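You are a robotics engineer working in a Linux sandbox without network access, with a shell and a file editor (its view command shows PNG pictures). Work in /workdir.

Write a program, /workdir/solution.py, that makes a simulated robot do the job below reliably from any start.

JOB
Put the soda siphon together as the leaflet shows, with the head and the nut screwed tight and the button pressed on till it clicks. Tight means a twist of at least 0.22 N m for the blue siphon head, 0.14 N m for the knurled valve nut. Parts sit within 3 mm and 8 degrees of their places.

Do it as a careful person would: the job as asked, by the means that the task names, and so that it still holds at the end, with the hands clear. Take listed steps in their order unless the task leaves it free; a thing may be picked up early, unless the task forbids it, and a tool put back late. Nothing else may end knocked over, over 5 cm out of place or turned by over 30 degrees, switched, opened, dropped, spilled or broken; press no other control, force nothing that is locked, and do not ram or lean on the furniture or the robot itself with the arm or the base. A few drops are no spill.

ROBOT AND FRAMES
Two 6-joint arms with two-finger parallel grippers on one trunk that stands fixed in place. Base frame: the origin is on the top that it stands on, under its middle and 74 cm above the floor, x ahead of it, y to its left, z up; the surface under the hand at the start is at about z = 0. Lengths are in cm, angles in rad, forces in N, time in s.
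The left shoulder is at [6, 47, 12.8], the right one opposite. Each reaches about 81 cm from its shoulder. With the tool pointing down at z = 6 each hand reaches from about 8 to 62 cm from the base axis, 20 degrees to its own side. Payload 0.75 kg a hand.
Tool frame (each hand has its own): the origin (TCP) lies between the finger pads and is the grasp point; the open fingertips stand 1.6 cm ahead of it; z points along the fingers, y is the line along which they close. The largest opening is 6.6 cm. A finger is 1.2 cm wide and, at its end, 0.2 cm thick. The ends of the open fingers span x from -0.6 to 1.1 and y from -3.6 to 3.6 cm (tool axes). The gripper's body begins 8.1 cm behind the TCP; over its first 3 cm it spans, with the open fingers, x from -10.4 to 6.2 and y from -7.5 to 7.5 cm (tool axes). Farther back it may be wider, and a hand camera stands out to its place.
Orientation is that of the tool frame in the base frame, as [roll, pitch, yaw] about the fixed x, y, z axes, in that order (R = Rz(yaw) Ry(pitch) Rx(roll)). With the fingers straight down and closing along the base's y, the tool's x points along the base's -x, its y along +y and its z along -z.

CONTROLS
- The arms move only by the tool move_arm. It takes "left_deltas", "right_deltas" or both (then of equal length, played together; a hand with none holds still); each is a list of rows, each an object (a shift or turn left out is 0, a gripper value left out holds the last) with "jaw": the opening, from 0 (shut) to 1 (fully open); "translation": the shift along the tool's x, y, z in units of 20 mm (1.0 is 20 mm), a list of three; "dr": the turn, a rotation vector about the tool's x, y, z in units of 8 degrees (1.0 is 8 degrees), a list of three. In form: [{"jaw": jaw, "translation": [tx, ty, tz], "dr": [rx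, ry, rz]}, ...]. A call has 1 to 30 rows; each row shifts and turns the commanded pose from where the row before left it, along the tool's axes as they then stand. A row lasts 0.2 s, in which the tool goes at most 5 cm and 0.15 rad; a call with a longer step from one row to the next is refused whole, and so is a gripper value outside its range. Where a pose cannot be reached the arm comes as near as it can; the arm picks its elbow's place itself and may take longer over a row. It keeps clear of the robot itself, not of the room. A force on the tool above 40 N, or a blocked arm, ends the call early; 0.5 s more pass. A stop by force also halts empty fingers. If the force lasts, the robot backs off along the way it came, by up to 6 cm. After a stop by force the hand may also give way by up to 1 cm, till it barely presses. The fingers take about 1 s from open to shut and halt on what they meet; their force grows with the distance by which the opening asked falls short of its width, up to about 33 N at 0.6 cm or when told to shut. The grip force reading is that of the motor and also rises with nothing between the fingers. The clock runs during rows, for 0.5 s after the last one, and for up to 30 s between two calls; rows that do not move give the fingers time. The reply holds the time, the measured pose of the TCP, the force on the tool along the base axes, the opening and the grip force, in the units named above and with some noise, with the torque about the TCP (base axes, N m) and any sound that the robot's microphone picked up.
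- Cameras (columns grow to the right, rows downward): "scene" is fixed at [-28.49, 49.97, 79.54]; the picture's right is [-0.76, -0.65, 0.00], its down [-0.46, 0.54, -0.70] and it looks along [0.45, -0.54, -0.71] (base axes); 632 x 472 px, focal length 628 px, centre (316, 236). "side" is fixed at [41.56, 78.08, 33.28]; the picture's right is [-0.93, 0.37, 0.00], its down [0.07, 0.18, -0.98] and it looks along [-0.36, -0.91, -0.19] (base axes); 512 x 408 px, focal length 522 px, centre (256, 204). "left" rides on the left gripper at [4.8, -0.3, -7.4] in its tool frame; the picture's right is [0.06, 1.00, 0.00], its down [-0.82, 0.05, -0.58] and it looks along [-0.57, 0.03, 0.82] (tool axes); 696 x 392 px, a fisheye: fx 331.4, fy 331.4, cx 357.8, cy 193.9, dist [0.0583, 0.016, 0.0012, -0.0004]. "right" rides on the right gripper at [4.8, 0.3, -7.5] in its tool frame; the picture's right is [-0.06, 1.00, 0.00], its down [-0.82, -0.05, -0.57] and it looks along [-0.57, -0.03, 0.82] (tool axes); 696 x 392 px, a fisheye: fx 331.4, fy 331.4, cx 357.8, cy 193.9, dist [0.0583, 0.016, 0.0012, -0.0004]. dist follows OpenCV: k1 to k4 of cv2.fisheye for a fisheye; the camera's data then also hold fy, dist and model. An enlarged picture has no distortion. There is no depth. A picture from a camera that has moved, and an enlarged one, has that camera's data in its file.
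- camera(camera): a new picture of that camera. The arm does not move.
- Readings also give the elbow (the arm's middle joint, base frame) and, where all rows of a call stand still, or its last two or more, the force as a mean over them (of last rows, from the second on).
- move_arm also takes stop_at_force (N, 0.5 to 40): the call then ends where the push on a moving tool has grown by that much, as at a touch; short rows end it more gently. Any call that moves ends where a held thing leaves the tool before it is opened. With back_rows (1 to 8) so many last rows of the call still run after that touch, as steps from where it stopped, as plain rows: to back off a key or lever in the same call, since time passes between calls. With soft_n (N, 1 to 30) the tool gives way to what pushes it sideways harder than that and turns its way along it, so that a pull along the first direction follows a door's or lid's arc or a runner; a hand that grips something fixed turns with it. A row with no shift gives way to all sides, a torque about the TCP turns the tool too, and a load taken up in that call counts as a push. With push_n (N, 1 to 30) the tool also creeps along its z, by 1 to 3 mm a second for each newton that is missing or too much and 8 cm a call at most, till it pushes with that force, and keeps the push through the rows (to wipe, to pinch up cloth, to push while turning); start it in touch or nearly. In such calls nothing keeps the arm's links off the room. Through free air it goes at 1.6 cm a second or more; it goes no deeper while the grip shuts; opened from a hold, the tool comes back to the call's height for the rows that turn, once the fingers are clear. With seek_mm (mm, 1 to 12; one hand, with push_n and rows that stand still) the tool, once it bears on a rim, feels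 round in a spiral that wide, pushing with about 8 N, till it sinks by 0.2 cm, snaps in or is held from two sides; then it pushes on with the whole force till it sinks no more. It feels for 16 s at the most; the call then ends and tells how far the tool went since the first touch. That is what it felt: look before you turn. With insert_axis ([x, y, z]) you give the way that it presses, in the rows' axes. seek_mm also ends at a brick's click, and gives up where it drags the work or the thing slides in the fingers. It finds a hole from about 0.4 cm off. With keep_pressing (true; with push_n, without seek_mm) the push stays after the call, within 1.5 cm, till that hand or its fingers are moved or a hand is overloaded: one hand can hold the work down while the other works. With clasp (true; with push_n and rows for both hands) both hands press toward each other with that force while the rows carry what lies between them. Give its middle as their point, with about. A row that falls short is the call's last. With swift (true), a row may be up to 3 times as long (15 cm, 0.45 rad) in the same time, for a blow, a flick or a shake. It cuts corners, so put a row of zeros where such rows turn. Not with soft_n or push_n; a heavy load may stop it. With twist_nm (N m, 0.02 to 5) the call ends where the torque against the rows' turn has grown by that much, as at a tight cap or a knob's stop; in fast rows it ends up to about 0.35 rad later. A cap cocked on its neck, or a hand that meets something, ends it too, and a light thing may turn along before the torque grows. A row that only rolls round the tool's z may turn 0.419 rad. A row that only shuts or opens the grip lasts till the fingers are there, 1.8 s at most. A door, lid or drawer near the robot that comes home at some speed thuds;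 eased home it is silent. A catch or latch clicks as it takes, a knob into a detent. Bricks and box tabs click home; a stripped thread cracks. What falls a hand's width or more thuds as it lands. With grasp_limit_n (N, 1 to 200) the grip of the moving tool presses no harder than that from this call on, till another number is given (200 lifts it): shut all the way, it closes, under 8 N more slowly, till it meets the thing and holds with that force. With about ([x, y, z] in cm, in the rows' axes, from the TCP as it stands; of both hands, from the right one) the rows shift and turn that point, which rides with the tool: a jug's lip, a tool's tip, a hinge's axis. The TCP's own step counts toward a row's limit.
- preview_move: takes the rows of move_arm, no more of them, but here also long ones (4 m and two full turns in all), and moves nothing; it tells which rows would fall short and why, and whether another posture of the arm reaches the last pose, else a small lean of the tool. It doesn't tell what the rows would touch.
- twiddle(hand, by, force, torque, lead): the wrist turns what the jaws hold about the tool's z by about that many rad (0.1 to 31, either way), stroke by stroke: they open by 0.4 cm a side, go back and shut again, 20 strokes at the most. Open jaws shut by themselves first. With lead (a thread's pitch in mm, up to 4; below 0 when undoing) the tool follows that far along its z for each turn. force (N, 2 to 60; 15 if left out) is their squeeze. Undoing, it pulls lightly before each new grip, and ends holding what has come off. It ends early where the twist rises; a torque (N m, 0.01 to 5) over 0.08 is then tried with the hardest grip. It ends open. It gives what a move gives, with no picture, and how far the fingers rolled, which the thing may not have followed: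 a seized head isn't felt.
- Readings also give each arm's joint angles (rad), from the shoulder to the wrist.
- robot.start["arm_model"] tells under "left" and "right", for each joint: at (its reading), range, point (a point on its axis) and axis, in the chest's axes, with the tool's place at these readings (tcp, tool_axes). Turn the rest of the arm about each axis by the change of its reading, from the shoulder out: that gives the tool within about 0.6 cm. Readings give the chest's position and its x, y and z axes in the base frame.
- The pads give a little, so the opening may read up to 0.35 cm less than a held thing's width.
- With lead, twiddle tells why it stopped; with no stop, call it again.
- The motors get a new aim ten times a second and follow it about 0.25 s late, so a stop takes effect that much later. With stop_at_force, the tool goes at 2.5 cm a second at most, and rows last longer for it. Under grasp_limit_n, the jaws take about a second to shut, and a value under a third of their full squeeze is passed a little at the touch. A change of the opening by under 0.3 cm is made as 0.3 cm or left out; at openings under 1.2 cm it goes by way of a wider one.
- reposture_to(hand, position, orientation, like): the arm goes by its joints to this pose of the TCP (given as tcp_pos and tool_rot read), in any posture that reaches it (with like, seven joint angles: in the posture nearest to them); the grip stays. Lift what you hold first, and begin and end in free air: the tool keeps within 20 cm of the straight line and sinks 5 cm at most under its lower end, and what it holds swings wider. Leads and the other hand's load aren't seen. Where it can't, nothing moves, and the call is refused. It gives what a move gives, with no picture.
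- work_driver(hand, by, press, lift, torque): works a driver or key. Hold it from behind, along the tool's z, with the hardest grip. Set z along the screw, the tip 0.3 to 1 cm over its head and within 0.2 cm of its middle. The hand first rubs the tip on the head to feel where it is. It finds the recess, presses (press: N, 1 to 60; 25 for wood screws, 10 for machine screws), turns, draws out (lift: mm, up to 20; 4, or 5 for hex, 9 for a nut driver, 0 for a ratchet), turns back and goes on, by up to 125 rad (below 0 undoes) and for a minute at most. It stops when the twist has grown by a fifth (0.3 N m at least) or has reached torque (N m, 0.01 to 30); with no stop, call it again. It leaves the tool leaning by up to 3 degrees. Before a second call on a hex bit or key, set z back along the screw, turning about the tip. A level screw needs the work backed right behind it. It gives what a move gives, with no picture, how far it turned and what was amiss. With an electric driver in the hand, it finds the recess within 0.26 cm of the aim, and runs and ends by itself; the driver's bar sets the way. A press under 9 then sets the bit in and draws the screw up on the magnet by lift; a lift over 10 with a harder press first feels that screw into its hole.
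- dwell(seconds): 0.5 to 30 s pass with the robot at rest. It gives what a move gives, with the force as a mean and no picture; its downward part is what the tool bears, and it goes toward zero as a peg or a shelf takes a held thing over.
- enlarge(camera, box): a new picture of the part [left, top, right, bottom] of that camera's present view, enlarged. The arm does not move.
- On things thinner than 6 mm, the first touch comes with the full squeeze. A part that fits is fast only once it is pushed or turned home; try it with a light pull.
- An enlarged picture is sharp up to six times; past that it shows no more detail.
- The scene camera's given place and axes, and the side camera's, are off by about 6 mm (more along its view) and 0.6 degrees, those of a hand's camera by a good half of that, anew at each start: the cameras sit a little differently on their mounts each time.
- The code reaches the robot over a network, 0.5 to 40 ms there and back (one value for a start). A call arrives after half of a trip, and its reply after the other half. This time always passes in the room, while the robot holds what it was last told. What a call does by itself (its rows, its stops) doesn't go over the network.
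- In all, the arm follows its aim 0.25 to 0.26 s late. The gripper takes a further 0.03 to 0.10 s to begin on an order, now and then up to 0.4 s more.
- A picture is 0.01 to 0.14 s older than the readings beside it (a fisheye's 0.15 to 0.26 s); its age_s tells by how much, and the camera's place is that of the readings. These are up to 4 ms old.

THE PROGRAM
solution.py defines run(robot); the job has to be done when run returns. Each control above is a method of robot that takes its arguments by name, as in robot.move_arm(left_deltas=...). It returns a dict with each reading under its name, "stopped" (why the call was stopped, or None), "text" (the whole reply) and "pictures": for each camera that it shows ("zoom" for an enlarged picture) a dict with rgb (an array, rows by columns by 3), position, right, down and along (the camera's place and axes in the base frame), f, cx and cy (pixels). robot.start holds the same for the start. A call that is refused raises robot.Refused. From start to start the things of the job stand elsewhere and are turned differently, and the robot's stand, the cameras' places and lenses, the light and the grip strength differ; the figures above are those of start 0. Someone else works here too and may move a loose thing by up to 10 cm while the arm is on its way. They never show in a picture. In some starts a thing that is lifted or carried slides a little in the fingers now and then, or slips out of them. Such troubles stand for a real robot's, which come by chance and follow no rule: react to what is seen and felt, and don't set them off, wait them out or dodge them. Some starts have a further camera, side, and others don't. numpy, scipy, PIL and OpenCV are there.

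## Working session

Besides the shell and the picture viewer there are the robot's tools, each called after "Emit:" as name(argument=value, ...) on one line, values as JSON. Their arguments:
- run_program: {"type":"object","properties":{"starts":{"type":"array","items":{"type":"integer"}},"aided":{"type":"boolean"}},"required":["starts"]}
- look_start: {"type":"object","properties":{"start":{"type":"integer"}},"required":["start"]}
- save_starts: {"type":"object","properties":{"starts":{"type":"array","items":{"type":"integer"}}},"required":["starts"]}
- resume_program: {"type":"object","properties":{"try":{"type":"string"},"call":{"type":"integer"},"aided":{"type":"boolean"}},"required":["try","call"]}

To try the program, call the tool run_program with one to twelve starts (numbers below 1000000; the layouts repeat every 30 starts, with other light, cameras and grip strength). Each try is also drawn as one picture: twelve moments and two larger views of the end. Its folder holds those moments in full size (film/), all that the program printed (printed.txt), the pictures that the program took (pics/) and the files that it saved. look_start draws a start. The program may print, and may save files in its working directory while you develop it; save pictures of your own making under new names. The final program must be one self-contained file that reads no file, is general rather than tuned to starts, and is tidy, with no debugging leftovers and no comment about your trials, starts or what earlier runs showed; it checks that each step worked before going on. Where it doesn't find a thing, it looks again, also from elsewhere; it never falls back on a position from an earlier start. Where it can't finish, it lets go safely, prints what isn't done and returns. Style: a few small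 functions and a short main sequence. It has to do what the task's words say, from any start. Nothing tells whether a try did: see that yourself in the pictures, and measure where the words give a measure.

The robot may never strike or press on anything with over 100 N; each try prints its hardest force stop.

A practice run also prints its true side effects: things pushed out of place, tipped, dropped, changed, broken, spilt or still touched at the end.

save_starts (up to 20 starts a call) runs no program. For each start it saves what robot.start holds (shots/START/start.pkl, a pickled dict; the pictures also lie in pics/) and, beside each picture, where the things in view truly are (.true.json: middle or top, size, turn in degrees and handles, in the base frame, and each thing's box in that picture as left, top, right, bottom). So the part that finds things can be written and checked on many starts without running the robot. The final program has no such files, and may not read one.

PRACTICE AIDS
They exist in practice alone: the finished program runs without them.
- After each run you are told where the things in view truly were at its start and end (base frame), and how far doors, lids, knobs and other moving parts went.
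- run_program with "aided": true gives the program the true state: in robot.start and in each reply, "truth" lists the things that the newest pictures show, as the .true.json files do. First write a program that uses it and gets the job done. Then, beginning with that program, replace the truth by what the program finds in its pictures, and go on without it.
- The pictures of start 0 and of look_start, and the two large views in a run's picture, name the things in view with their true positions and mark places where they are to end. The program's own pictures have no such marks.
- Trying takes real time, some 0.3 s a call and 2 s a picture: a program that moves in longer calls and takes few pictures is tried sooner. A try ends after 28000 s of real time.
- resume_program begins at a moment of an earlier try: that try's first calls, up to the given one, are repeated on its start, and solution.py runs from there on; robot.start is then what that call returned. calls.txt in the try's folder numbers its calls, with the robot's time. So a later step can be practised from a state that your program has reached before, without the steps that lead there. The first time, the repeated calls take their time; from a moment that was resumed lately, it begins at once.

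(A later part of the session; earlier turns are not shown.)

```bash
cd /workdir; cat src/04_calibrate.py src/05_shapes.py src/06_finding.py
```

```text
# ---------------------------------------------------------------- calibration

SURVEY = np.array([[1.26, -0.07, 1.58, -0.38, 1.20, -2.38], [1.26, 0.19, 1.29, -0.23, 1.48, -1.82],
                   [1.01, -0.18, 1.74, -0.10, 1.79, -0.40], [1.31, 0.22, 0.98, 0.19, 1.82, -0.08],
                   [1.18, -0.17, 1.61, 0.56, 1.21, 1.08], [1.07, 0.26, 1.18, 0.48, 1.68, 1.65],
                   [1.31, 0.40, 0.91, -0.02, 1.94, 2.00], [0.92, 0.35, 1.11, 0.48, 2.04, 2.36]])
PARK = np.array([0.3, -0.25, 1.55, 0.0, 1.75, 0.0])


def chroma(rgb):
    """Colour without brightness: how red against green, and how yellow against blue."""
    logs = np.log(rgb.astype(np.float32) + 8)
    return np.stack([logs[..., 0] - logs[..., 1], logs[..., 1] - logs[..., 2]], axis=-1)


def grain_marks(view, plan):
    """Distinct spots in the table's grain: their rays in the camera's axes, and what they look like."""
    table = plan.level(0.0)
    rgb = view.sample(view.rgb, table)
    tint = chroma(cv2.GaussianBlur(rgb, (0, 0), 1.5))
    wood = (tint[..., 0] > 0.22) & (tint[..., 0] < 0.8) & (tint[..., 1] > 0.15)
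    wood &= np.linalg.norm(table - view.c, axis=-1) < 2 * view.c[2]
    wood = cv2.erode(cv2.morphologyEx(wood.astype(np.uint8), cv2.MORPH_CLOSE, np.ones((5, 5))), np.ones((11, 11)))
    shade = np.log(rgb.sum(axis=-1, dtype=np.float32) + 10)
    shade = cv2.GaussianBlur(shade, (0, 0), 1.0) - cv2.GaussianBlur(shade, (0, 0), 10)
    marks, looks = cv2.SIFT_create(2500, contrastThreshold=0.01).detectAndCompute(
        np.clip(128 + 700 * shade, 0, 255).astype(np.uint8), wood)
    spots = plan.points(np.reshape([m.pt for m in marks], (-1, 2)))
    return spots, (spots - view.c) @ view.R, looks


def grain_matches(views, slack):
    """For each two views, the rays to the spots that both show no farther than `slack` apart."""
    plan = Plan(0.12)
    marks = [grain_marks(view, plan) for view in views]
    matches = []
    for (i, a), (j, b) in itertools.combinations(enumerate(marks), 2):
        if min(len(a[0]), len(b[0])) < 10:
            continue
        near = np.linalg.norm(a[0][:, None] - b[0][None], axis=-1) < max(slack, 2.0)
        pairs = [(m[0].queryIdx, m[0].trainIdx)
                 for m in cv2.BFMatcher().knnMatch(a[2], b[2], k=2, mask=near.astype(np.uint8))
                 if len(m) == 2 and m[0].distance < min(0.75 * m[1].distance, 280)]
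        if len(pairs) < 10:
            continue
        ia, ib = np.array(pairs).T
        agree = cv2.estimateAffine2D(np.float32(a[0][ia, :2]), np.float32(b[0][ib, :2]), ransacReprojThreshold=0.25)[1]
        keep = (agree[:, 0] > 0) & (np.linalg.norm(a[0][ia] - b[0][ib], axis=1) < slack)
        if keep.sum() >= 10:
            matches.append((i, j, a[1][ia[keep]], b[1][ib[keep]]))
    return matches


def ground_hits(view, rays):
    """Where rays meet the table, and how that shifts with the joint offsets and the camera's mount."""
    ways = rays @ view.R.T
    reach = ways * (-view.c[2] / ways[:, 2:])
    R = view.tool[1]
    motions = np.hstack([jacobian(view.arm.side, view.q, view.c), np.kron(np.eye(2), R)]).T
    shifts = motions[None, :, :3] + np.cross(motions[None, :, 3:], reach[:, None])
    shifts -= ways[:, None] * (shifts[..., 2:] / ways[:, None, 2:])
    return (view.c + reach)[:, :2], shifts[..., :2].transpose(0, 2, 1)


def calibrate(arms, views):
    """Finds the joint offsets and camera mounts under which all views agree on the table's grain."""
    spread = np.r_[np.tile([0.04] * 6 + [0.4] * 3 + [0.007] * 3, 2), [0.0007] * 6 * len(views)]
    columns = [np.r_[12 * arms.index(v.arm) + np.arange(12), 24 + 6 * k + np.arange(6)] for k, v in enumerate(views)]
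    x = np.zeros(len(spread))
    for slack, scales in ((9.0, (3, 2, 1, 0.5, 0.3, 0.2, 0.1)), (0.5, (0.1, 0.07, 0.07))):
        matches = grain_matches(views, slack)
        for scale in scales:
            H, g, misses = np.diag(spread ** -2), -x / spread ** 2, []
            for i, j, rays_i, rays_j in matches:
                (a, da), (b, db) = ground_hits(views[i], rays_i), ground_hits(views[j], rays_j)
                J = np.zeros((len(a), 2, len(x)))
                J[:, :, columns[i]] += np.dstack([da, da[..., :6]])
                J[:, :, columns[j]] -= np.dstack([db, db[..., :6]])
                misses.append(np.linalg.norm(a - b, axis=1))
                weight = np.repeat(min(1, 30 / len(a)) / 0.08 ** 2 / (1 + (misses[-1] / scale) ** 2) ** 1.5, 2)
                J = J.reshape(-1, len(x))
                H, g = H + J.T @ (J * weight[:, None]), g - J.T @ (weight * (a - b).ravel())
            x = x + np.linalg.solve(H, g)
            for view, c in zip(views, columns):
                view.place(x[c[:6]] + x[c[12:]], x[c[6:12]])
    if len(matches) < len(views) or np.median(np.concatenate(misses)) > 0.15:
        raise Trouble("the views of the table don't agree")
    for k, arm in enumerate(arms):
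        arm.recalibrate(x[12 * k:12 * k + 6], x[12 * k + 6:12 * k + 12])



# ---------------------------------------------------------------- the parts' shapes, and fitting them to pictures

class Shape:
    """A round part. `outline` runs round its section as (radius, height), up the outside and down the
    inside; a third item marks a corner that shows as a line."""

    CELL = 0.02

    def __init__(self, outline):
        self.corners = np.array([c[:2] for c in outline], float)
        self.crease = np.array([len(c) > 2 for c in outline])
        self.sides = np.roll(self.corners, -1, axis=0) - self.corners
        self.normals = unit(self.sides[:, ::-1] * [1, -1])
        self.radius, self.height = self.corners.max(axis=0)
        section = np.zeros((int(self.height / self.CELL) + 5, int(self.radius / self.CELL) + 5), np.uint8)
        corners = self.corners / self.CELL + [0, 2] - [10, 0] * (self.corners[:, :1] == 0)
        cv2.fillPoly(section, [np.round(corners).astype(np.int32)], 1)
        self.section = cv2.erode(section, np.ones((5, 5))) > 0
        slices = np.array_split(section[2:-2], int(np.ceil(self.height / 1.5)))
        half = self.height / len(slices) / 2
        self.balls = [((2 * k + 1) * half, np.hypot(half, np.nonzero(rows)[1].max() * self.CELL))
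                      for k, rows in enumerate(slices)]

    def holds(self, radius, height):
        rows, columns = self.section.shape
        return self.section[np.clip(height / self.CELL + 2.5, 0, rows - 1).astype(int),
                            np.clip(radius / self.CELL + 0.5, 0, columns - 1).astype(int)]

    def edges(self, eye, spacing):
        """Points on the rims and outlines seen from `eye`, and the edges' directions there."""
        points, ways, azimuth, reach = [], [], bearing(eye), np.hypot(eye[0], eye[1]) + 1e-9
        for k, (r, z) in enumerate(self.corners):
            a = np.linspace(-np.pi, np.pi, int(2 * np.pi * np.sqrt(r) / spacing), endpoint=False)
            faces = [nr * (reach * np.cos(a) - r) + nz * (eye[2] - z) > 0 for nr, nz in self.normals[[k - 1, k]]]
            a = a[(faces[0] != faces[1]) | (faces[0] & self.crease[k])] + azimuth
            points.append(np.c_[r * np.cos(a), r * np.sin(a), np.full(len(a), z)])
            ways.append(np.c_[-np.sin(a), np.cos(a), np.zeros(len(a))])
            (nr, nz), (dr, dz) = self.normals[k], self.sides[k]
            cosine = (r - nz * (eye[2] - z) / nr) / reach if nr > 0.05 else 2
            if abs(cosine) < 1:
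                n = int(min(np.hypot(dr, dz), 1.5 * np.sqrt(np.hypot(dr, dz))) / spacing)
                f = (np.arange(n)[:, None] + 0.5) / max(n, 1)
                for a in azimuth + np.arccos(cosine) * np.array([-1, 1]):
                    way = np.array([dr * np.cos(a), dr * np.sin(a), dz])
                    points.append([r * np.cos(a), r * np.sin(a), z] + f * way)
                    ways.append(np.tile(unit(way), (n, 1)))
        return np.vstack(points), np.vstack(ways)


LINE = True
SHAPES = {
    "bottle": Shape([(0, 0), (4.8, 0, LINE), (4.8, 1.7, LINE), (4.65, 1.8), (4.65, 11.6), (4.4, 13.0), (3.6, 14.2),
                     (1.76, 15.3, LINE), (1.76, 17.5, LINE), (1.24, 17.5, LINE), (1.1, 17.3), (1.1, 15.0), (0, 15.0)]),
    "tube": Shape([(0, 0), (0.5, 0, LINE), (0.5, 14.85), (1.05, 15.6), (1.05, 16.05), (1.46, 16.05, LINE),
                   (1.46, 16.5, LINE), (0.61, 16.5), (0.61, 17.4), (0.46, 17.6), (0.33, 17.6, LINE), (0, 17.6)]),
    "seal": Shape([(0.66, 0, LINE), (1.5, 0, LINE), (1.5, 0.9, LINE), (0.66, 0.9, LINE)]),
    "head": Shape([(1.95, 0, LINE), (2.4, 0, LINE), (2.4, 2.6), (2.05, 3.5), (1.75, 5.0), (1.5, 5.45, LINE),
                   (1.05, 5.45, LINE), (1.05, 6.6, LINE), (0.72, 6.6, LINE), (0.68, 4.2), (0, 4.2),
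                   (0, 2.8), (1.85, 2.8)]),
    "pin": Shape([(0, 0), (0.45, 0), (0.56, 0.12), (0.56, 1.95, LINE), (0.3, 1.95), (0.3, 4.5), (0.2, 4.7, LINE),
                  (0, 4.7)]),
    "nut": Shape([(1.15, 0, LINE), (1.56, 0, LINE), (1.56, 1.5, LINE), (1.38, 1.7, LINE), (0.36, 1.7, LINE),
                  (0.36, 1.3), (1.1, 1.3)]),
    "button": Shape([(0.4, 0, LINE), (1.3, 0, LINE), (1.3, 1.3), (1.1, 1.62, LINE), (0, 1.65), (0, 1.0), (0.3, 1.0)]),
}


SPOUT = np.array([(2.6, 4.4), (3.8, 4.4), (4.6, 3.7), (5.3, 2.5)])  # its middle line: radius, height on the head


class Part:
    """A part's place: the middle of its underside, and the way its axis points. `layers` names the part itself
    and what has been fitted onto it, with their heights; `spout` is the way the head's spout points."""

    def __init__(self, name, p, axis=UP, layers=None, spout=None):
        self.name, self.p, self.axis = name, np.array(p, float), unit(np.array(axis, float))
        self.layers, self.spout, self.quality = dict(layers or {name: 0.0}), spout, 0.0
        self.shape = SHAPES[name]

    def at(self, height):
        return self.p + height * self.axis

    @property
    def height(self):
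        return max(level + SHAPES[name].height for name, level in self.layers.items())

    @property
    def middle(self):
        return self.at(self.height / 2)

    @property
    def top(self):
        return self.at(self.height)

    @property
    def tilt(self):
        return np.arccos(np.clip(self.axis[2], -1, 1))

    @property
    def lowest(self):
        return self.p[2] + (self.shape.corners @ [-np.sin(self.tilt), self.axis[2]]).min()

    def moved(self, R, shift):
        return Part(self.name, R @ self.p + shift, R @ self.axis, self.layers,
                    None if self.spout is None else R @ self.spout)

    def polar(self, points):
        offset = points - self.p
        height = offset @ self.axis
        return np.sqrt(np.maximum(np.sum(offset ** 2, axis=-1) - height ** 2, 0)), height

    def holds(self, points):
        radius, height = self.polar(points)
        return np.any([SHAPES[name].holds(radius, height - level) for name, level in self.layers.items()], axis=0)

    def spout_line(self, way):
        return self.at(self.layers["head"] + SPOUT[:, 1:]) + SPOUT[:, :1] * way

    def balls(self):
        """Balls (x, y, z, radius) that enclose the part."""
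        balls = [[*self.at(level + z), r] for name, level in self.layers.items() for z, r in SHAPES[name].balls]
        if "head" in self.layers:
            ways = circle(self.axis, 10) if self.spout is None else [self.spout]
            balls += [[*point, 1.0] for way in ways for point in self.spout_line(way)[1:]]
        return np.array(balls)

    def edges(self, view, blockers):
        """The part's edges that the view can show: points and their directions."""
        R = np.array([*circle(self.axis, 4)[:2], self.axis]).T
        layers = [(SHAPES[name].edges((view.c - self.at(level)) @ R, 0.07), level) for name, level in self.layers.items()]
        points = np.vstack([self.at(level) + points @ R.T for (points, _), level in layers])
        ways = np.vstack([ways @ R.T for (_, ways), _ in layers])
        uv = view.project(points)
        shown = np.all((uv > 6) & (uv < np.array(view.rgb.shape[1::-1]) - 7), axis=1)
        points, ways = points[shown], ways[shown]
        sight = points[:, None] + unit(view.c - points)[:, None] * np.geomspace(0.06, 14, 80)[:, None]
        hidden = np.any([thing.holds(sight).any(axis=1) for thing in (self, *blockers)], axis=0)
        return points[~hidden], ways[~hidden]


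class Fingers:
    """The room that an arm's fingers take up, a little on the large side."""

    def __init__(self, arm):
        (self.p, self.R), self.opening = arm.pose, arm.opening

    def holds(self, points):
        x, y, z = np.moveaxis((points - self.p) @ self.R, -1, 0)
        back, out = 1.75 - z, np.abs(y) - self.opening / 2
        return (back > 0) & (out > -0.1) & (out < 0.4 + 0.45 * back) & (np.abs(x - 0.25) < 0.75 + 0.2 * back)


def gradients(view):
    if not hasattr(view, "slopes"):
        image = cv2.GaussianBlur(np.log(view.rgb.astype(np.float32) + 25), (0, 0), 1.3)
        view.slopes = [cv2.Sobel(image, cv2.CV_32F, *d, ksize=3, scale=1 / 8) for d in ((1, 0), (0, 1))]
        view.faint = max(3.0 * np.median(np.linalg.norm(view.slopes[0], axis=-1)), 0.004)
    return view.slopes


def edge_maps(view, blur):
    """For eight directions, how clearly an edge faces that way at each pixel (half size)."""
    gx, gy = gradients(view)
    if not hasattr(view, "maps"):
        view.maps = []
        for a in np.arange(8) * np.pi / 8:
            along = np.linalg.norm(gx * np.float32(np.cos(a)) + gy * np.float32(np.sin(a)), axis=-1)
            across = np.linalg.norm(gy * np.float32(np.cos(a)) - gx * np.float32(np.sin(a)), axis=-1)
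            power = np.maximum(along - 1.5 * across - 0.5 * view.faint, 0)
            view.maps.append(cv2.resize(power / (power + 2 * view.faint), None, fx=0.5, fy=0.5,
                                        interpolation=cv2.INTER_AREA))
    return np.array([cv2.GaussianBlur(m, (0, 0), blur) - cv2.GaussianBlur(m, (0, 0), 3 * blur + 2) * 0.7
                     for m in view.maps])


def edge_motion(view, part, pivot, freedom, blockers):
    """The edges' pixels and normals, and how the pixels move with each freedom."""
    points, ways = part.edges(view, blockers)
    uv = view.project(points)
    normals = unit(view.project(points + 0.01 * ways) - uv)[:, ::-1] * [1, -1]
    moves = freedom[:, None, :3] + np.cross(freedom[:, None, 3:], points - pivot)
    return uv, normals, (view.project(points + 0.001 * moves) - uv) / 0.001


def nearest_edges(view, uv, normals, reach):
    """How far along each normal the clearest edge lies, and whether there is one."""
    steps = np.arange(-reach - 1, reach + 2)
    line = (uv[:, None] + normals[:, None] * steps[:, None]).astype(np.float32)
    gx, gy = (cv2.remap(g, line[..., 0], line[..., 1], cv2.INTER_LINEAR) for g in gradients(view))
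    nx, ny = normals.T[:, :, None, None]
    power, across = np.linalg.norm(gx * nx + gy * ny, axis=-1), np.linalg.norm(gx * ny - gy * nx, axis=-1)
    before, here, after = power[:, :-2], power[:, 1:-1], power[:, 2:]
    peaks = (here >= before) & (here > after) & (here > view.faint) & (here > 1.5 * across[:, 1:-1])
    best = np.argmax(peaks * np.sqrt(here) * np.exp(-0.5 * (steps[1:-1] / (0.7 * reach)) ** 2), axis=1)
    pick = np.arange(len(uv)), best
    bend = np.minimum(before[pick] - 2 * here[pick] + after[pick], -1e-6)
    return steps[best + 1] + np.clip((before[pick] - after[pick]) / (2 * bend), -0.5, 0.5), peaks[pick]


def loose(shift, tilt=0.0, R=np.eye(3)):
    """Freedoms for `fit`: how far a part may lie off along, and be turned about, each axis of R."""
    spread = np.r_[np.broadcast_to(shift, 3), np.broadcast_to(tilt, 3)]
    return (np.kron(np.eye(2), R.T) * spread[:, None])[spread > 0]


def fit(view, guess, freedom, blockers=(), pivot=None):
    """Moves a part within its freedoms till its edges lie on the picture's; `quality` is the share that do."""
    pivot = guess.middle if pivot is None else pivot

    def placed(x):
        motion = x @ freedom
        R = turn(motion[3:])
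        return guess.moved(R, pivot - R @ pivot + motion[:3]), pivot + motion[:3]

    def polish(x):
        for reach in (8, 5, 4, 4):
            uv, normals, motion = edge_motion(view, *placed(x), freedom, blockers)
            if len(uv) < 20:
                return 0.0, 0.0, x
            miss, found = nearest_edges(view, uv, normals, reach)
            J, step = np.einsum("knc,nc->nk", motion, normals), np.zeros(len(x))
            for _ in range(4):
                weight = 0.15 * found / (1 + ((miss - J @ step) / (0.3 * reach)) ** 2) ** 2
                step = np.linalg.solve(J.T @ (J * weight[:, None]) + np.eye(len(x)), J.T @ (weight * miss) - x)
            x = x + step
        hits = found * np.exp(-0.5 * ((miss - J @ step) / 2.2) ** 2)
        return hits.mean() - 0.006 * x @ x, hits.mean(), x

    uv, normals, motion = edge_motion(view, guess, pivot, freedom, blockers)
    if len(uv) < 20:
        return placed(np.zeros(len(freedom)))[0]
    every = slice(None, None, len(uv) // 200 + 1)
    uv, motion, facing = uv[every], motion[:, every], np.round(bearing(normals[every].T) / np.pi * 8).astype(int) % 8
    pixels = np.einsum("knc,lnc->kl", motion, motion) / len(uv)
    random = np.random.default_rng(0)
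    trials = np.vstack([np.zeros(len(freedom)), 1.3 * random.standard_normal((4000, len(freedom)))])
    for blur in (3.0, 1.5, 0.8):
        maps = edge_maps(view, blur)
        at = np.round((uv + np.tensordot(trials, motion, 1) - 0.5) / 2).astype(int)
        score = maps[facing, np.clip(at[..., 1], 0, maps.shape[1] - 1), np.clip(at[..., 0], 0, maps.shape[2] - 1)]
        score = score.mean(axis=1) / maps.std() - 0.03 * np.sum(trials ** 2, axis=1)
        best = []
        for x in trials[np.argsort(-score)[:400]]:
            if all((x - b) @ pixels @ (x - b) > 30 for b in best) and len(best) < 4 * blur + 1:
                best.append(x)
        scatter = np.linalg.cholesky(np.linalg.inv(pixels / (2 * blur) ** 2 + 2 * np.eye(len(freedom))))
        trials = np.vstack([best] + [b + random.standard_normal((3000 // len(best), len(b))) @ scatter.T for b in best])
    _, quality, x = max((polish(x) for x in best[:3]), key=lambda result: result[0])
    part = placed(x)[0]
    part.quality = quality
    return part


# ---------------------------------------------------------------- finding the parts by their colours

def ring(radius, z, n=6):
    return [(radius * np.cos(a), radius * np.sin(a), z) for a in np.arange(n) * 2 * np.pi / n]


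# For each part, the colours seen at points round its foot: (toward the camera, sideways, up).
LOOKS = {
    "head": [("blue", ring(1.5, 2.3) + [(0, 0, 2.3)]), ("blue", [(0, 0, 2.3)]), ("wood", ring(7, 2.3))],
    "bottle": [("blue", [(4.8, 0, 0.8), (3.7, 3.1, 0.8), (3.7, -3.1, 0.8), (2, 4.3, 0.8), (2, -4.3, 0.8)]),
               ("pale", [(0, 0, 16.5), (0, 0, 14)]), ("pale", [(0, 2.7, 13.3)]), ("pale", [(0, -2.7, 13.3)]),
               ("no blue", [(6.3, 0, 0), (4.5, 4.5, 0), (4.5, -4.5, 0)])],
    "tube": [("pale", [(0, 0, z) for z in (7, 9, 11)]), ("pale", [(0, 0, z) for z in (13, 15, 16.7)]),
             ("no pale", [(0, y, z) for y in (-1.5, 1.5) for z in (7, 10, 13)]), ("no pale", ring(2, 4))],
    "button": [("deep red", ring(0.7, 1.3)), ("red", [(0, 0, 1.3)]), ("wood", ring(2.6, 0.8))],
    "seal": [("red", ring(1.05, 0.8)), ("no deep red", ring(0.5, 0.8)), ("wood", ring(2.6, 0.4))],
    "pin": [("brass", [(0, 0, z) for z in (5, 5.6, 6.5, 7.3, 8.1)])],
    "nut": [("pale", ring(0.95, 1.6, 3)), ("pale", ring(-0.95, 1.6, 3)), ("wood", ring(2.8, 0.8, 8))],
}


def learn_colours(arm, views):
    """Notes which pixels the open fingers cover, and how the table's wood looks to this camera."""
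    red = np.sort([view.rgb[..., 0] for view in views], axis=0)[-2]
    arm.unhidden = cv2.erode(np.float32(red > 0.55 * np.median(red[:100])), np.ones((7, 7)))
    table = Plan(1.0, (0, -30), (28, 30)).level(0.0)
    arm.wood = np.median(np.vstack([v.sample(chroma(v.rgb), table)[v.sample(arm.unhidden, table) > 0.5]
                                    for v in views]), axis=0)


def colour(view, name):
    """How surely each pixel has a colour, from 0 to 1."""
    if not hasattr(view, "colours"):
        a, b = np.moveaxis(chroma(cv2.GaussianBlur(view.rgb, (0, 0), 0.8)) - view.arm.wood, -1, 0)
        red, blue, brass, grey = (np.clip(x, 0, 1) for x in
                                  ((a - 0.15) / 0.15, (-b - 0.4) / 0.2, (b - 0.15) / 0.2, (-a - 0.1) / 0.1))
        view.colours = {"red": red, "blue": blue, "brass": brass, "pale": grey * (1 - blue),
                        "deep red": np.clip((a - 0.45) / 0.2, 0, 1), "wood": 1 - np.max([red, blue, brass, grey], axis=0)}
    return 1 - view.colours[name[3:]] if name.startswith("no ") else view.colours[name]


def likeness(views, looks, plan):
    """For each place on the plan, how well the views agree that a thing of these looks stands there."""
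    seen, agree = np.zeros((2, len(looks), *plan.x.shape))
    for view in views:
        foot = plan.level(0.0)
        toward = unit((view.c - foot) * [1, 1, 0] + 1e-6)
        sideways = np.cross(UP, toward)
        weight = np.clip(40 / np.linalg.norm(view.c - foot, axis=-1), 0, 1) ** 3
        for k, (name, probes) in enumerate(looks):
            image = np.dstack([view.arm.unhidden, view.arm.unhidden * colour(view, name)])
            total = sum(view.sample(image, foot + x * toward + y * sideways + z * UP) for x, y, z in probes)
            seen[k] += weight * total[..., 0] / len(probes)
            agree[k] += weight * total[..., 1] / len(probes)
    return np.prod(agree / (seen + 0.3), axis=0)


def likely_places(views, looks, plan, count=3):
    """The best places for a thing of these looks, each with its likeness."""
    score, places = cv2.GaussianBlur(likeness(views, looks, plan), (0, 0), 0.6), []
    for _ in range(count):
        row, column = np.unravel_index(np.argmax(score), score.shape)
        places.append((plan.points([column, row]), score[row, column]))
        score[np.hypot(plan.x - plan.x[row, column], plan.y - plan.y[row, column]) < 3.5] = 0
    return places
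```

```bash
cd /workdir; cat src/07_routes.py src/08_handling.py
```

```text
# ---------------------------------------------------------------- keeping clear of things

def balls_along(start, end, radius, spacing=2.5):
    points = np.linspace(start, end, int(np.linalg.norm(np.subtract(end, start)) / spacing) + 2)
    return np.c_[points, np.full(len(points), radius)]


MAST = np.vstack([[0, 0, 2.5, 5.7], [0, 0, 6.5, 4.5], balls_along((0, 0, 8), (-14, 0, 50), 2.5)])
PLINTHS = np.array([[p[0], p[1], z, 6.8] for p in SHOULDER.values() for z in (3.0, 10.0)])
FINGER_BOXES = np.array([[(-0.6, -0.7, 0.0), (1.0, 0.7, 1.6)], [(-1.5, -2.0, -2.5), (1.9, 2.0, 0.0)],
                         [(-2.7, -3.5, -8.1), (2.7, 3.5, -2.5)]])  # tool frame, with the fingers shut
BODY_BOXES = np.array([[(-4, -7.5, -11.5), (4, 7.5, -8.1)], [(-4, -4, -23), (4, 4, -8.1)],
                       [(0, -1.7, -9.5), (6.4, 1.7, -6.2)], [(-10.4, -3, -14), (0, 3, -8.1)],
                       [(-13, -3, -15), (0, 3, -10.5)]])
HAND_BOXES = np.vstack([FINGER_BOXES + np.array([[0, -OPEN / 2, 0], [0, OPEN / 2, 0]]), BODY_BOXES])
HAND_MIDDLES, HAND_HALVES = HAND_BOXES.mean(axis=1), np.diff(HAND_BOXES, axis=1)[:, 0] / 2


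def arm_balls(arm):
    p, R, joints, _ = chain(arm.side, arm.q)
    return np.vstack([balls_along(joints[1], joints[2], 5, 4), balls_along(joints[2], joints[3], 5, 4),
                      balls_along(joints[3], p, 5, 4), [*(p + R @ [-2, 0, -11]), 11]])


def leaflet_balls(views):
    """Balls over what hides the wood at the table's far and near side, taken to slope up like the leaflet."""
    plan = Plan(1.0, (-22, -42), (58, 42))
    seen, wood = sum(view.sample(np.dstack([view.arm.unhidden, view.arm.unhidden * colour(view, "wood")]),
                                 plan.level(0.0)) for view in views).transpose(2, 0, 1)
    covered = ndimage.binary_opening(wood < 0.2 * seen + 0.01, np.ones((14, 4)))
    depth = np.cumsum(covered & (plan.x > 24), axis=1) + np.cumsum((covered & (plan.x < -6))[:, ::-1], axis=1)[:, ::-1]
    height = np.minimum(1.4 * ndimage.maximum_filter(depth, (3, 1)), 28)
    tops = np.stack([plan.x, plan.y, height - 1.5], axis=-1)[::2][height[::2] > 0]
    tops = tops[np.abs(tops[:, 0] - 15) < 40]
    return np.c_[tops, np.full(len(tops), 1.2)]


def segment_distance(points, start, end):
    along = np.clip((points - start) @ (end - start) / np.sum((end - start) ** 2), 0, 1)
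    return np.linalg.norm(points - start - along[:, None] * (end - start), axis=1)


def clearance(arm, q, balls, held=None):
    """The least gap from the arm, and the part in its hand, to the balls, the table and the wall."""
    if q is None:
        return -np.inf
    p, R, joints, _ = chain(arm.side, q)
    balls = balls[np.linalg.norm(balls[:, :3] - (p + joints[3]) / 2, axis=1) < 32]
    local = (balls[:, :3] - p) @ R
    gaps = np.linalg.norm(np.maximum(np.abs(local[:, None] - HAND_MIDDLES) - HAND_HALVES, 0), axis=-1).min(axis=1)
    gaps = np.minimum(gaps, segment_distance(balls[:, :3], joints[2], joints[3]) - 4)
    if held is not None:
        radius, height = held.polar(local)
        widest = 6.0 if held.name == "head" else held.shape.radius
        beyond = np.maximum([radius - widest, np.abs(height - held.height / 2) - held.height / 2], 0)
        gaps = np.minimum(gaps, np.hypot(*beyond) + 0.7)
    table = (p[2] + HAND_MIDDLES @ R[2] - HAND_HALVES @ np.abs(R[2]))[2:].min()
    wall = arm.wall - max(abs(joints[2, 1]) + 3, abs(joints[3, 1]) + 7, abs(p[1]) + 10)
    return min((gaps - balls[:, 3]).min(initial=9), table, wall)


def leg(side, start, end, speed):
    """Joint angles, row by row, from one stance to another; None if the joints don't allow it."""
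    change = end - start
    length = np.linalg.norm([change[0] * max(start[1], end[1]), change[1], change[2]])
    path = []
    for f in eased(max(length / (0.2 * speed), np.hypot(change[0] + change[3], change[4]) / 0.12)):
        q = inverse(side, *stance_pose(side, start + change * f))
        if not within_limits(q) or q[4] < 0.2 or path and np.abs(q - path[-1]).max() > 0.4:
            return None
        path.append(q)
    return path


def raised(side, numbers, z):
    """The stance at least z high, drawn in as far as that needs."""
    numbers = np.array([*numbers[:2], max(z, numbers[2]), *numbers[3:]])
    while numbers[1] > 15 and posture(side, *stance_pose(side, numbers)) is None:
        numbers[1] -= 2
    return numbers


def detours(side, start, end):
    """Lists of stances to pass on the way, the more direct ones first."""
    random = np.random.default_rng(0)
    yield []
    for z in np.arange(min(start[2], end[2]) + 3, 44, 3):
        up, over = raised(side, start, z), raised(side, end, z)
        yield from ([raised(side, (start + end) / 2, z)], [up], [over], [up, over])
        for _ in range(12):
            aside = raised(side, start + (end - start) * random.random(5) + random.normal(0, [0.2, 8, 0, 0, 0]), z)
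            yield from ([aside], [up, aside, over])


def route(arm, p, R, balls, speed):
    """Joint angles, row by row, that take the tool to a pose and keep clear of the balls."""
    side = arm.side
    start, end = stance(side, *forward(side, arm.goal)), stance(side, p, R)
    ends = [clearance(arm, q, balls, arm.held) for q in (arm.goal, inverse(side, p, R))]
    for margin in (2.0, 1.0, 0.3):
        for stops in detours(side, start, end):
            stops = [start, *stops, end]
            legs = [leg(side, a, b, speed) for a, b in zip(stops, stops[1:]) if np.abs(a - b).max() > 1e-6]
            if None in legs:
                continue
            path = sum(legs, [])
            needs = np.minimum(margin, np.minimum(ends[0] - 0.2 + 0.15 * np.arange(len(path)),
                                                  ends[1] - 0.2 + 0.15 * np.arange(len(path))[::-1]))
            if all(clearance(arm, q, balls, arm.held) > need for q, need in zip(path, needs)):
                return path
    raise Trouble(f"the {side} arm has no clear way to {np.round(p, 1)}")
# ---------------------------------------------------------------- looking, picking up and putting down

SEATS = {"bottle": 0.0, "tube": 1.5, "seal": 18.0, "head": 16.0, "pin": 20.2, "nut": 21.4, "button": 23.87}
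GRIP_HEIGHT = {"bottle": 16.2, "tube": 17.45, "seal": 0.72, "head": 1.35, "pin": 3.7, "nut": 1.1, "button": 0.95}
GRIP_WIDTH = {"bottle": 3.5, "tube": 1.2, "seal": 2.8, "head": 4.8, "pin": 0.6, "nut": 3.1, "button": 2.6}
SHUT_TO = {"seal": 2.6}  # a light grip that keeps it round
PADS = np.array([0.0, 0.0, 1.0])  # where a part is gripped, tool frame
IN_BLOCK = {"tube": 0.4, "pin": 4.0}  # heights at which these stand in their block
LYING = {"head": (1.83, 3.1), "nut": (1.57, 1.56), "button": (1.57, 1.3)}  # tilt, and height of the underside's middle
RIGHTING_LEANS = (-0.72, 0.92)  # as far as the tool can lean close above the table
COLOURS = {"tube": "pale", "seal": "red", "head": "blue", "pin": "brass", "nut": "pale", "button": "red"}


class Bench:
    """The two arms, and what is known of the things on the table."""

    def __init__(self, robot):
        self.arms = [Arm(robot, side) for side in SHOULDER]
        self.main, self.helper = self.arms
        self.fixtures = np.vstack([MAST, PLINTHS])
        self.parts = {}
        self.spout = None  # the way it points, once the head is on
        self.slack = 0.0  # by how much the things are taken to be larger

    def other(self, arm):
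        return self.arms[1 - self.arms.index(arm)]

    def balls(self, without=None):
        balls = [part.balls() for name, part in self.parts.items() if name != without]
        return np.vstack([self.fixtures, *balls]) + [0, 0, 0, self.slack]

    def back_off(self, arm):
        """Takes a hand straight out from among things: up with a part in it, otherwise back along the fingers."""
        (p, R), balls = forward(arm.side, arm.goal), self.balls()
        if clearance(arm, arm.goal, balls, arm.held) < 0.3:
            ends = p + np.arange(22)[:, None] * (-R[:, 2] if arm.held is None else UP)
            gaps = [clearance(arm, inverse(arm.side, end, R), balls, arm.held) for end in ends]
            arm.line(ends[np.argmax(np.minimum(gaps, 1.0))], speed=6)

    def move(self, arm, p, R, speed):
        self.back_off(arm)
        arm.follow(route(arm, p, R, np.vstack([self.balls(), arm_balls(self.other(arm))]), speed) or [arm.goal])

    def park(self, arm):
        if np.abs(arm.goal - PARK).max() > 0.01:
            self.move(arm, *forward(arm.side, PARK), 14)

    def travel(self, arm, p, R, speed=14):
        self.park(self.other(arm))
        self.move(arm, p, R, speed)
        arm.reposture(arm.aim)


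def overview(bench):
    """Pictures of the table from high up, by both hands."""
    views = []
    for arm in bench.arms:
        for q in SURVEY:
            arm.follow(arm.swing_path(arm.goal, q))
            arm.send([arm.aim])
            views.append(arm.look())
        arm.follow(arm.swing_path(arm.goal, PARK))
    return views


def survey(bench):
    """Calibrates both arms, finds all things roughly, and makes the arm nearer to the dip tube the main one."""
    for arm in bench.arms:
        arm.reposture(arm.aim)
        arm.follow(arm.swing_path(arm.goal, PARK))
    views = overview(bench)
    for arm in bench.arms:
        learn_colours(arm, [view for view in views if view.arm is arm])
    calibrate(bench.arms, views)
    for name in LOOKS:
        spot(bench, views, name)
    tube, pin = bench.parts["tube"].p, bench.parts["pin"].p
    bench.fixtures = np.vstack([MAST, PLINTHS, leaflet_balls(views), balls_along(at_height(tube, 2), at_height(pin, 2), 3.4)])
    bench.main, bench.helper = sorted(bench.arms, key=lambda arm: apart(SHOULDER[arm.side], tube))
    bench.main.wall = np.inf


def spot(bench, views, name):
    """Notes the likeliest place of a part, where none of the others stands."""
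    others = [part for part in bench.parts.values() if part.name != name]
    places = [place for place, _ in likely_places(views, LOOKS[name], Plan(0.5, (-10, -42), (46, 42)), 4)
              if all(apart(place, part.p) > part.shape.radius + SHAPES[name].radius for part in others)]
    if not places:
        raise Trouble(f"the {name} is not to be seen")
    layers = bench.parts[name].layers if name in bench.parts else None
    bench.parts[name] = Part(name, at_height(places[0], IN_BLOCK.get(name, 0.0)), layers=layers)


def resting_poses(part, place):
    """The ways in which a part may stand or lie at a place."""
    name = part.name
    yield Part(name, at_height(place, IN_BLOCK.get(name, 0.0)), layers=part.layers)
    if name in ("nut", "button"):
        yield Part(name, at_height(place, part.height), -UP)
    if name in LYING:
        tilt, z = LYING[name]
        for heading in np.arange(12) * np.pi / 6:
            axis = about_z(heading) @ about_y(tilt) @ UP
            yield Part(name, at_height(place - 0.42 * part.height * axis, z), axis)


def focus(part):
    """The point to enlarge round, and how widely."""
    if part.name in ("bottle", "tube"):
        return part.at(part.height - 1.5), 7.0
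    return part.middle, 2.5 + 1.3 * max(part.height, 2 * part.shape.radius)


def refit(view, part, blockers, shift=0.5, swivel=0.1):
    """Fits a part that rests somewhere near where it is thought to."""
    lying = 0.5 < part.tilt < 2.6
    return fit(view, part, loose([shift, shift, 0.1 if lying else 0.04], [0.02, 0.02, swivel] if lying else 0.0), blockers)


def confirmed(view, part):
    """Whether a fitted part is really there, by its edges and its colour."""
    if part.name in COLOURS:
        inside = [part.at(z) + 0.7 * r * circle(part.axis, 6) for r, z in part.shape.corners if r > 0]
        tint, shown = view.sample(np.dstack([colour(view, COLOURS[part.name]), np.ones(view.rgb.shape[:2], np.float32)]),
                                  np.array(inside)).sum(axis=(0, 1))
        log("   colour %.2f" % (tint / (shown + 0.1)))
        return part.quality > 0.4 and tint > 0.35 * shown
    return part.quality > 0.4


def find_spout(view, part):
    """The way the head's spout points: that in which the picture is the most like steel."""
    ways = circle(part.axis, 72)
    lines = np.array([part.spout_line(way) for way in ways])
    steel = view.sample(colour(view, "pale") * view.arm.unhidden, lines).mean(axis=1) * (lines[..., 2].min(axis=1) > 0)
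    return ways[np.argmax(ndimage.gaussian_filter1d(steel, 1.5, mode="wrap"))]


def viewpoints(bench, point):
    """Poses from which a hand looks down on a point from a little way off, the easier ones first. A hand with a part
    in it does the looking itself, and keeps that part above the point."""
    options, balls = [], bench.balls()
    arms = [arm for arm in bench.arms if arm.held is not None] or bench.arms
    for arm, swivel, lean, distance in itertools.product(arms, np.arange(-3, 4) * 0.8, (0, -0.4, 0.4), (11, 16, 22)):
        R = pointing(bearing(point - SHOULDER[arm.side]) + swivel, lean)
        p = point - R @ [-0.2 * distance, 0, distance]
        sight = segment_distance(balls[:, :3], p + R @ [4.8, 0, -7.4], point) - balls[:, 3]
        hidden = (sight < 1.5) & (np.hypot(*(balls[:, :2] - point[:2]).T) > 5)
        low = arm.held is not None and arm.held.moved(R, p).lowest < point[2] + 3
        if not low and not hidden.any() and clearance(arm, posture(arm.side, p, R), balls) > 2:
            effort = abs(swivel) / 2 + 2 * abs(lean) + distance / 10 + max(apart(point, SHOULDER[arm.side]) - 45, 0) / 5
            options.append((effort + 0.5 * (arm is bench.helper), arm, p, R))
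    return [option[1:] for option in sorted(options, key=lambda option: option[0])]


def look_for(bench, name):
    """Looks closely at where a part was last seen, and round about; returns it as it stands or lies there, or None."""
    known = bench.parts[name]
    for arm, p, R in viewpoints(bench, focus(known)[0])[:9:4]:
        bench.travel(arm, p, R)
        wide = arm.look()
        near = Plan(0.4, known.middle[:2] - 14, known.middle[:2] + 14)
        others = [Fingers(arm)] + [part for part in bench.parts.values() if part is not known]
        places = [place for place, likeness in likely_places([wide], LOOKS[name], near, 2) if likeness > 0.03]
        for place in [known.middle] + places:
            guesses = list(resting_poses(known, place))
            view = arm.zoom(*focus(guesses[0]))
            if view is None:
                continue
            part = max((refit(view, guess, others, 0.7, 0.2) for guess in guesses), key=lambda part: part.quality)
            log("find", name, P.n, place, part.p, part.axis, round(part.quality, 2), terr(part))
            if confirmed(view, part):
                if "head" in part.layers:
                    bench.spout = find_spout(wide, part)
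                    part.spout = bench.spout if name == "head" else None
                return part
    return None


def find(bench, name):
    """Notes where a part is now. If it is not near its last place, the whole table is looked over for it."""
    part = look_for(bench, name)
    if part is None and all(arm.held is None for arm in bench.arms):
        for arm in bench.arms:
            bench.park(arm)
        spot(bench, overview(bench), name)
        part = look_for(bench, name)
    if part is None:
        raise Trouble(f"the {name} is not to be found")
    bench.parts[name] = part
    return part


def grip_pose(part, heading, lean):
    R = pointing(heading, lean)
    point = part.at(GRIP_HEIGHT[part.name])
    if part.tilt < 0.5:
        point = point + 0.6 * (np.cos(lean) + abs(np.sin(lean)) - 1) * UP
    return point - R @ PADS, R


def standoff(part):
    """From how far back along the fingers a part is approached."""
    return 8.5 if part.name == "head" else 5.0


def lift(part):
    """How far a part is raised to get it off the table or out of its block."""
    return (6.5 if part.name == "tube" else 3.0) * UP


def best_heading(bench, arm, part, lean):
    """The heading in which the arm best takes a part at this lean; None if there is no room for any."""
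    outward, balls, options = bearing(part.p - SHOULDER[arm.side]), bench.balls(without=part.name), []
    if part.tilt < 0.5:
        headings = [heading for heading in outward + np.arange(-12, 13) * 0.235
                    if part.spout is None or abs(pointing(heading)[:, 1] @ part.spout) < 0.4]
    else:
        headings = [bearing(part.axis) + turn for turn in (0, np.pi) if lean * np.cos(turn) <= 0]
    for heading in headings:
        p, R = grip_pose(part, heading, lean)
        gap = min(clearance(arm, posture(arm.side, p + shift, R), balls)
                  for shift in (0, 3 * UP, -standoff(part) / 2 * R[:, 2], -standoff(part) * R[:, 2]))
        if gap > 0.6:
            options.append((min(gap, 2.5) - 0.3 * abs(wrap(heading - outward)), heading))
    return max(options)[1] if options else None


def in_hand(part, p, R):
    return part.moved(R.T, -R.T @ p)


def upright_lean(held):
    """The lean of the tool at which the part in it is upright."""
    return np.arctan2(-held.axis[0], -held.axis[2])


def grip(arm, part, p, R):
    arm.line(p, R, speed=4)
    arm.settle(0.1, 3)
    show(arm, "at grip")
    if abs(arm.jaws(SHUT_TO.get(part.name, 0.0)) - GRIP_WIDTH[part.name]) > 0.45:
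        raise Trouble(f"the fingers missed the {part.name}")
    show(arm, "gripped")
    held = in_hand(part, *arm.pose)
    arm.held = held.moved(np.eye(3), [0, -held.at(GRIP_HEIGHT[part.name])[1], 0])


def pick(bench, arm, name, heading, lean):
    """Takes a part up, looking at it again on the way down."""
    part = seen = bench.parts[name]
    p, R = grip_pose(part, heading, lean)
    bench.travel(arm, p - standoff(part) * R[:, 2], R)
    for last in (False, True):
        view = arm.zoom(*focus(seen))
        seen = refit(view, seen.moved(np.eye(3), (part.p - seen.p) * UP), [Fingers(arm)], 0.4)
        log("pick", name, P.n, arm.side, round(heading, 2), lean, seen.p, seen.p - part.p, round(seen.quality, 2), terr(seen))
        if not confirmed(view, seen):
            raise Trouble(f"the {name} is no longer where it was")
        swivel = wrap(bearing(seen.axis) - bearing(part.axis)) if part.tilt > 0.5 else 0
        p, R = grip_pose(seen, heading + swivel, lean)
        if not last:
            arm.line(p - standoff(part) / 2 * R[:, 2], R, speed=6)
            arm.send([arm.aim])
    grip(arm, seen, p, R)
    arm.load, arm.source = 5.5 if name == "bottle" else 0.0, (bench.parts.pop(name).moved(np.eye(3), seen.p - part.p), R)
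    arm.line(p + lift(part), speed=4)
    show(arm, "lifted")


def let_go(arm, back):
    """Opens the hand where it is, and draws it back along the fingers."""
    arm.ease_off()
    arm.held = None
    arm.jaws(OPEN)
    p, R = arm.pose
    arm.line(p - back * R[:, 2])


def settled(part):
    """The part as it comes to rest when let go on the table."""
    spout = None if part.spout is None else unit(part.spout * [1, 1, 0])
    return part if part.tilt > 0.5 else Part(part.name, at_height(part.p, IN_BLOCK.get(part.name, 0.0)), UP, part.layers, spout)


def put(bench, arm, p, R):
    held = arm.held
    bench.travel(arm, p + lift(held), R, speed=10)
    arm.line(p + 0.5 * UP, speed=4)
    arm.load = 0.0
    arm.press(7, p[2] - 0.1)
    show(arm, "put")
    bench.parts[held.name] = settled(arm.carried)
    let_go(arm, standoff(held))


def put_back(bench, arm):
    part, R = arm.source
    put(bench, arm, part.p - R @ arm.held.p, R)


def leans(part):
    return (0, 0.3, -0.3, 0.55, -0.55) if part.tilt < 0.5 else (*RIGHTING_LEANS, 0, 0.4, -0.4)


def takeable(bench, part, arms, leans):
    return any(best_heading(bench, arm, part, lean) is not None for lean in leans for arm in arms)


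def ready(bench, part):
    """Whether the main arm can work on a part from above where it is. The bottle has to leave room
    for the hand to turn over it, and for each other part to be taken when its turn comes."""
    if part.tilt > 0.5 or not takeable(bench, part, [bench.main], [0]):
        return False
    if part.name != "bottle":
        return True
    if not 25 < apart(part.p, SHOULDER[bench.main.side]) < 39.5 or apart(part.p, (-3, 0)) < 16.5:
        return False
    trial = copy.copy(bench)
    trial.parts = dict(bench.parts, bottle=Part("bottle", part.p))
    for name in [name for name in SEATS if name in bench.parts][1:]:
        other = trial.parts[name]
        if not takeable(trial, other, *(([bench.main], [0]) if name in IN_BLOCK else (bench.arms, leans(other)))):
            return False
        trial.parts["bottle"].layers[trial.parts.pop(name).name] = SEATS[name]
    return True


def unreadiness(bench, part):
    """0 for a part that is ready, or can be stood up, with room to spare; 0.4 if just so; otherwise 1."""
    trial = copy.copy(bench)
    for trial.slack, grade in ((0.8, 0.0), (0.0, 0.4)):
        if ready(trial, part) or part.tilt > 0.5 and takeable(trial, part, bench.arms, RIGHTING_LEANS):
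            return grade
    return 1.0


def spot_faults(bench, part, spots):
    """How ill each spot suits a part: by crowding, by lying off the main arm's best range, and by being far."""
    balls = bench.balls(without=part.name)
    balls = balls[balls[:, 2] - balls[:, 3] < 6]
    room = (np.linalg.norm(spots[:, None, :2] - balls[:, :2], axis=-1) - balls[:, 3]).min(axis=1)
    reach, way, middle = (np.linalg.norm((spots - point)[:, :2], axis=1)
                          for point in (SHOULDER[bench.main.side], part.p, [17, 0, 0]))
    if part.name == "bottle":
        faults = np.maximum(11 - room, 0) + np.maximum(np.abs(reach - 33) - 4, 0) + 0.6 * np.maximum(19 - middle, 0)
        return faults + 0.05 * way + 100 * (room < 6.3)
    needed = 6.5 if part.name == "head" else 4.0
    return np.maximum(needed + 3 - room, 0) + np.maximum(np.abs(reach - 38) - 10, 0) + 0.2 * way + 100 * (room < needed)


def setting_poses(bench, arm, held, spot, lean):
    """The poses in which the arm has room to set what it holds down on a spot, at this lean."""
    balls = bench.balls(without=held.name)
    for swivel in sorted(np.arange(-5, 6) * 0.5, key=abs):
        R = pointing(bearing(spot - SHOULDER[arm.side]) + swivel, lean)
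        turned = held.moved(R, 0)
        p = at_height(spot - turned.middle, -turned.lowest)
        if all(clearance(arm, posture(arm.side, p + shift, R), balls) > 1
               for shift in (0, 3 * UP, -standoff(held) * R[:, 2])):
            yield p, R


def best_move(bench, part):
    """The best way to set a part down so that it is ready, or nearer to being so: the arm, its grip and last pose."""
    spots = Plan(1.5, (2, -36), (28, 37)).level(0.0).reshape(-1, 3)
    faults, best, tested = spot_faults(bench, part, spots), (np.inf,), {}
    for lean, arm in itertools.product(leans(part), bench.arms):
        heading = best_heading(bench, arm, part, lean)
        if heading is None:
            continue
        held = in_hand(part, *grip_pose(part, heading, lean))
        end_lean = np.clip(upright_lean(held), *RIGHTING_LEANS)
        lying = abs(end_lean - upright_lean(held)) > 0.25
        reach = np.linalg.norm((spots - SHOULDER[arm.side])[:, :2], axis=1)
        costs = faults + np.maximum(reach - 47, 0) + 3 * abs(lean) + 40 * lying
        for k in np.argsort(costs)[:150]:
            if costs[k] >= best[0]:
                break
            for p, R in itertools.islice(setting_poses(bench, arm, held, spots[k], lean if lying else end_lean), 1 + 10 * lying):
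                if lying or (k, lying) not in tested:
                    tested[k, lying] = unreadiness(bench, settled(held.moved(R, p)))
                cost = costs[k] + tested[k, lying] * (20 + 20 * (apart(spots[k], part.middle) < 5))
                best = min(best, (cost, arm, (heading, lean), (p, R)), key=lambda move: move[0])
    if len(best) == 1:
        raise Trouble(f"neither arm has room to move the {part.name}")
    return best[1:]


def bring(bench, name):
    """Finds a part, and moves it till it stands ready for the main arm."""
    for _ in range(5):
        part = find(bench, name)
        if ready(bench, part):
            return part
        arm, hold, pose = best_move(bench, part)
        log("move", name, arm.side, hold, pose[0], stance(arm.side, *pose))
        pick(bench, arm, name, *hold)
        put(bench, arm, *pose)
    raise Trouble(f"the {name} can't be brought to the main arm")


def fetch(bench, name):
    pick(bench, bench.main, name, best_heading(bench, bench.main, bring(bench, name), 0), 0)
```

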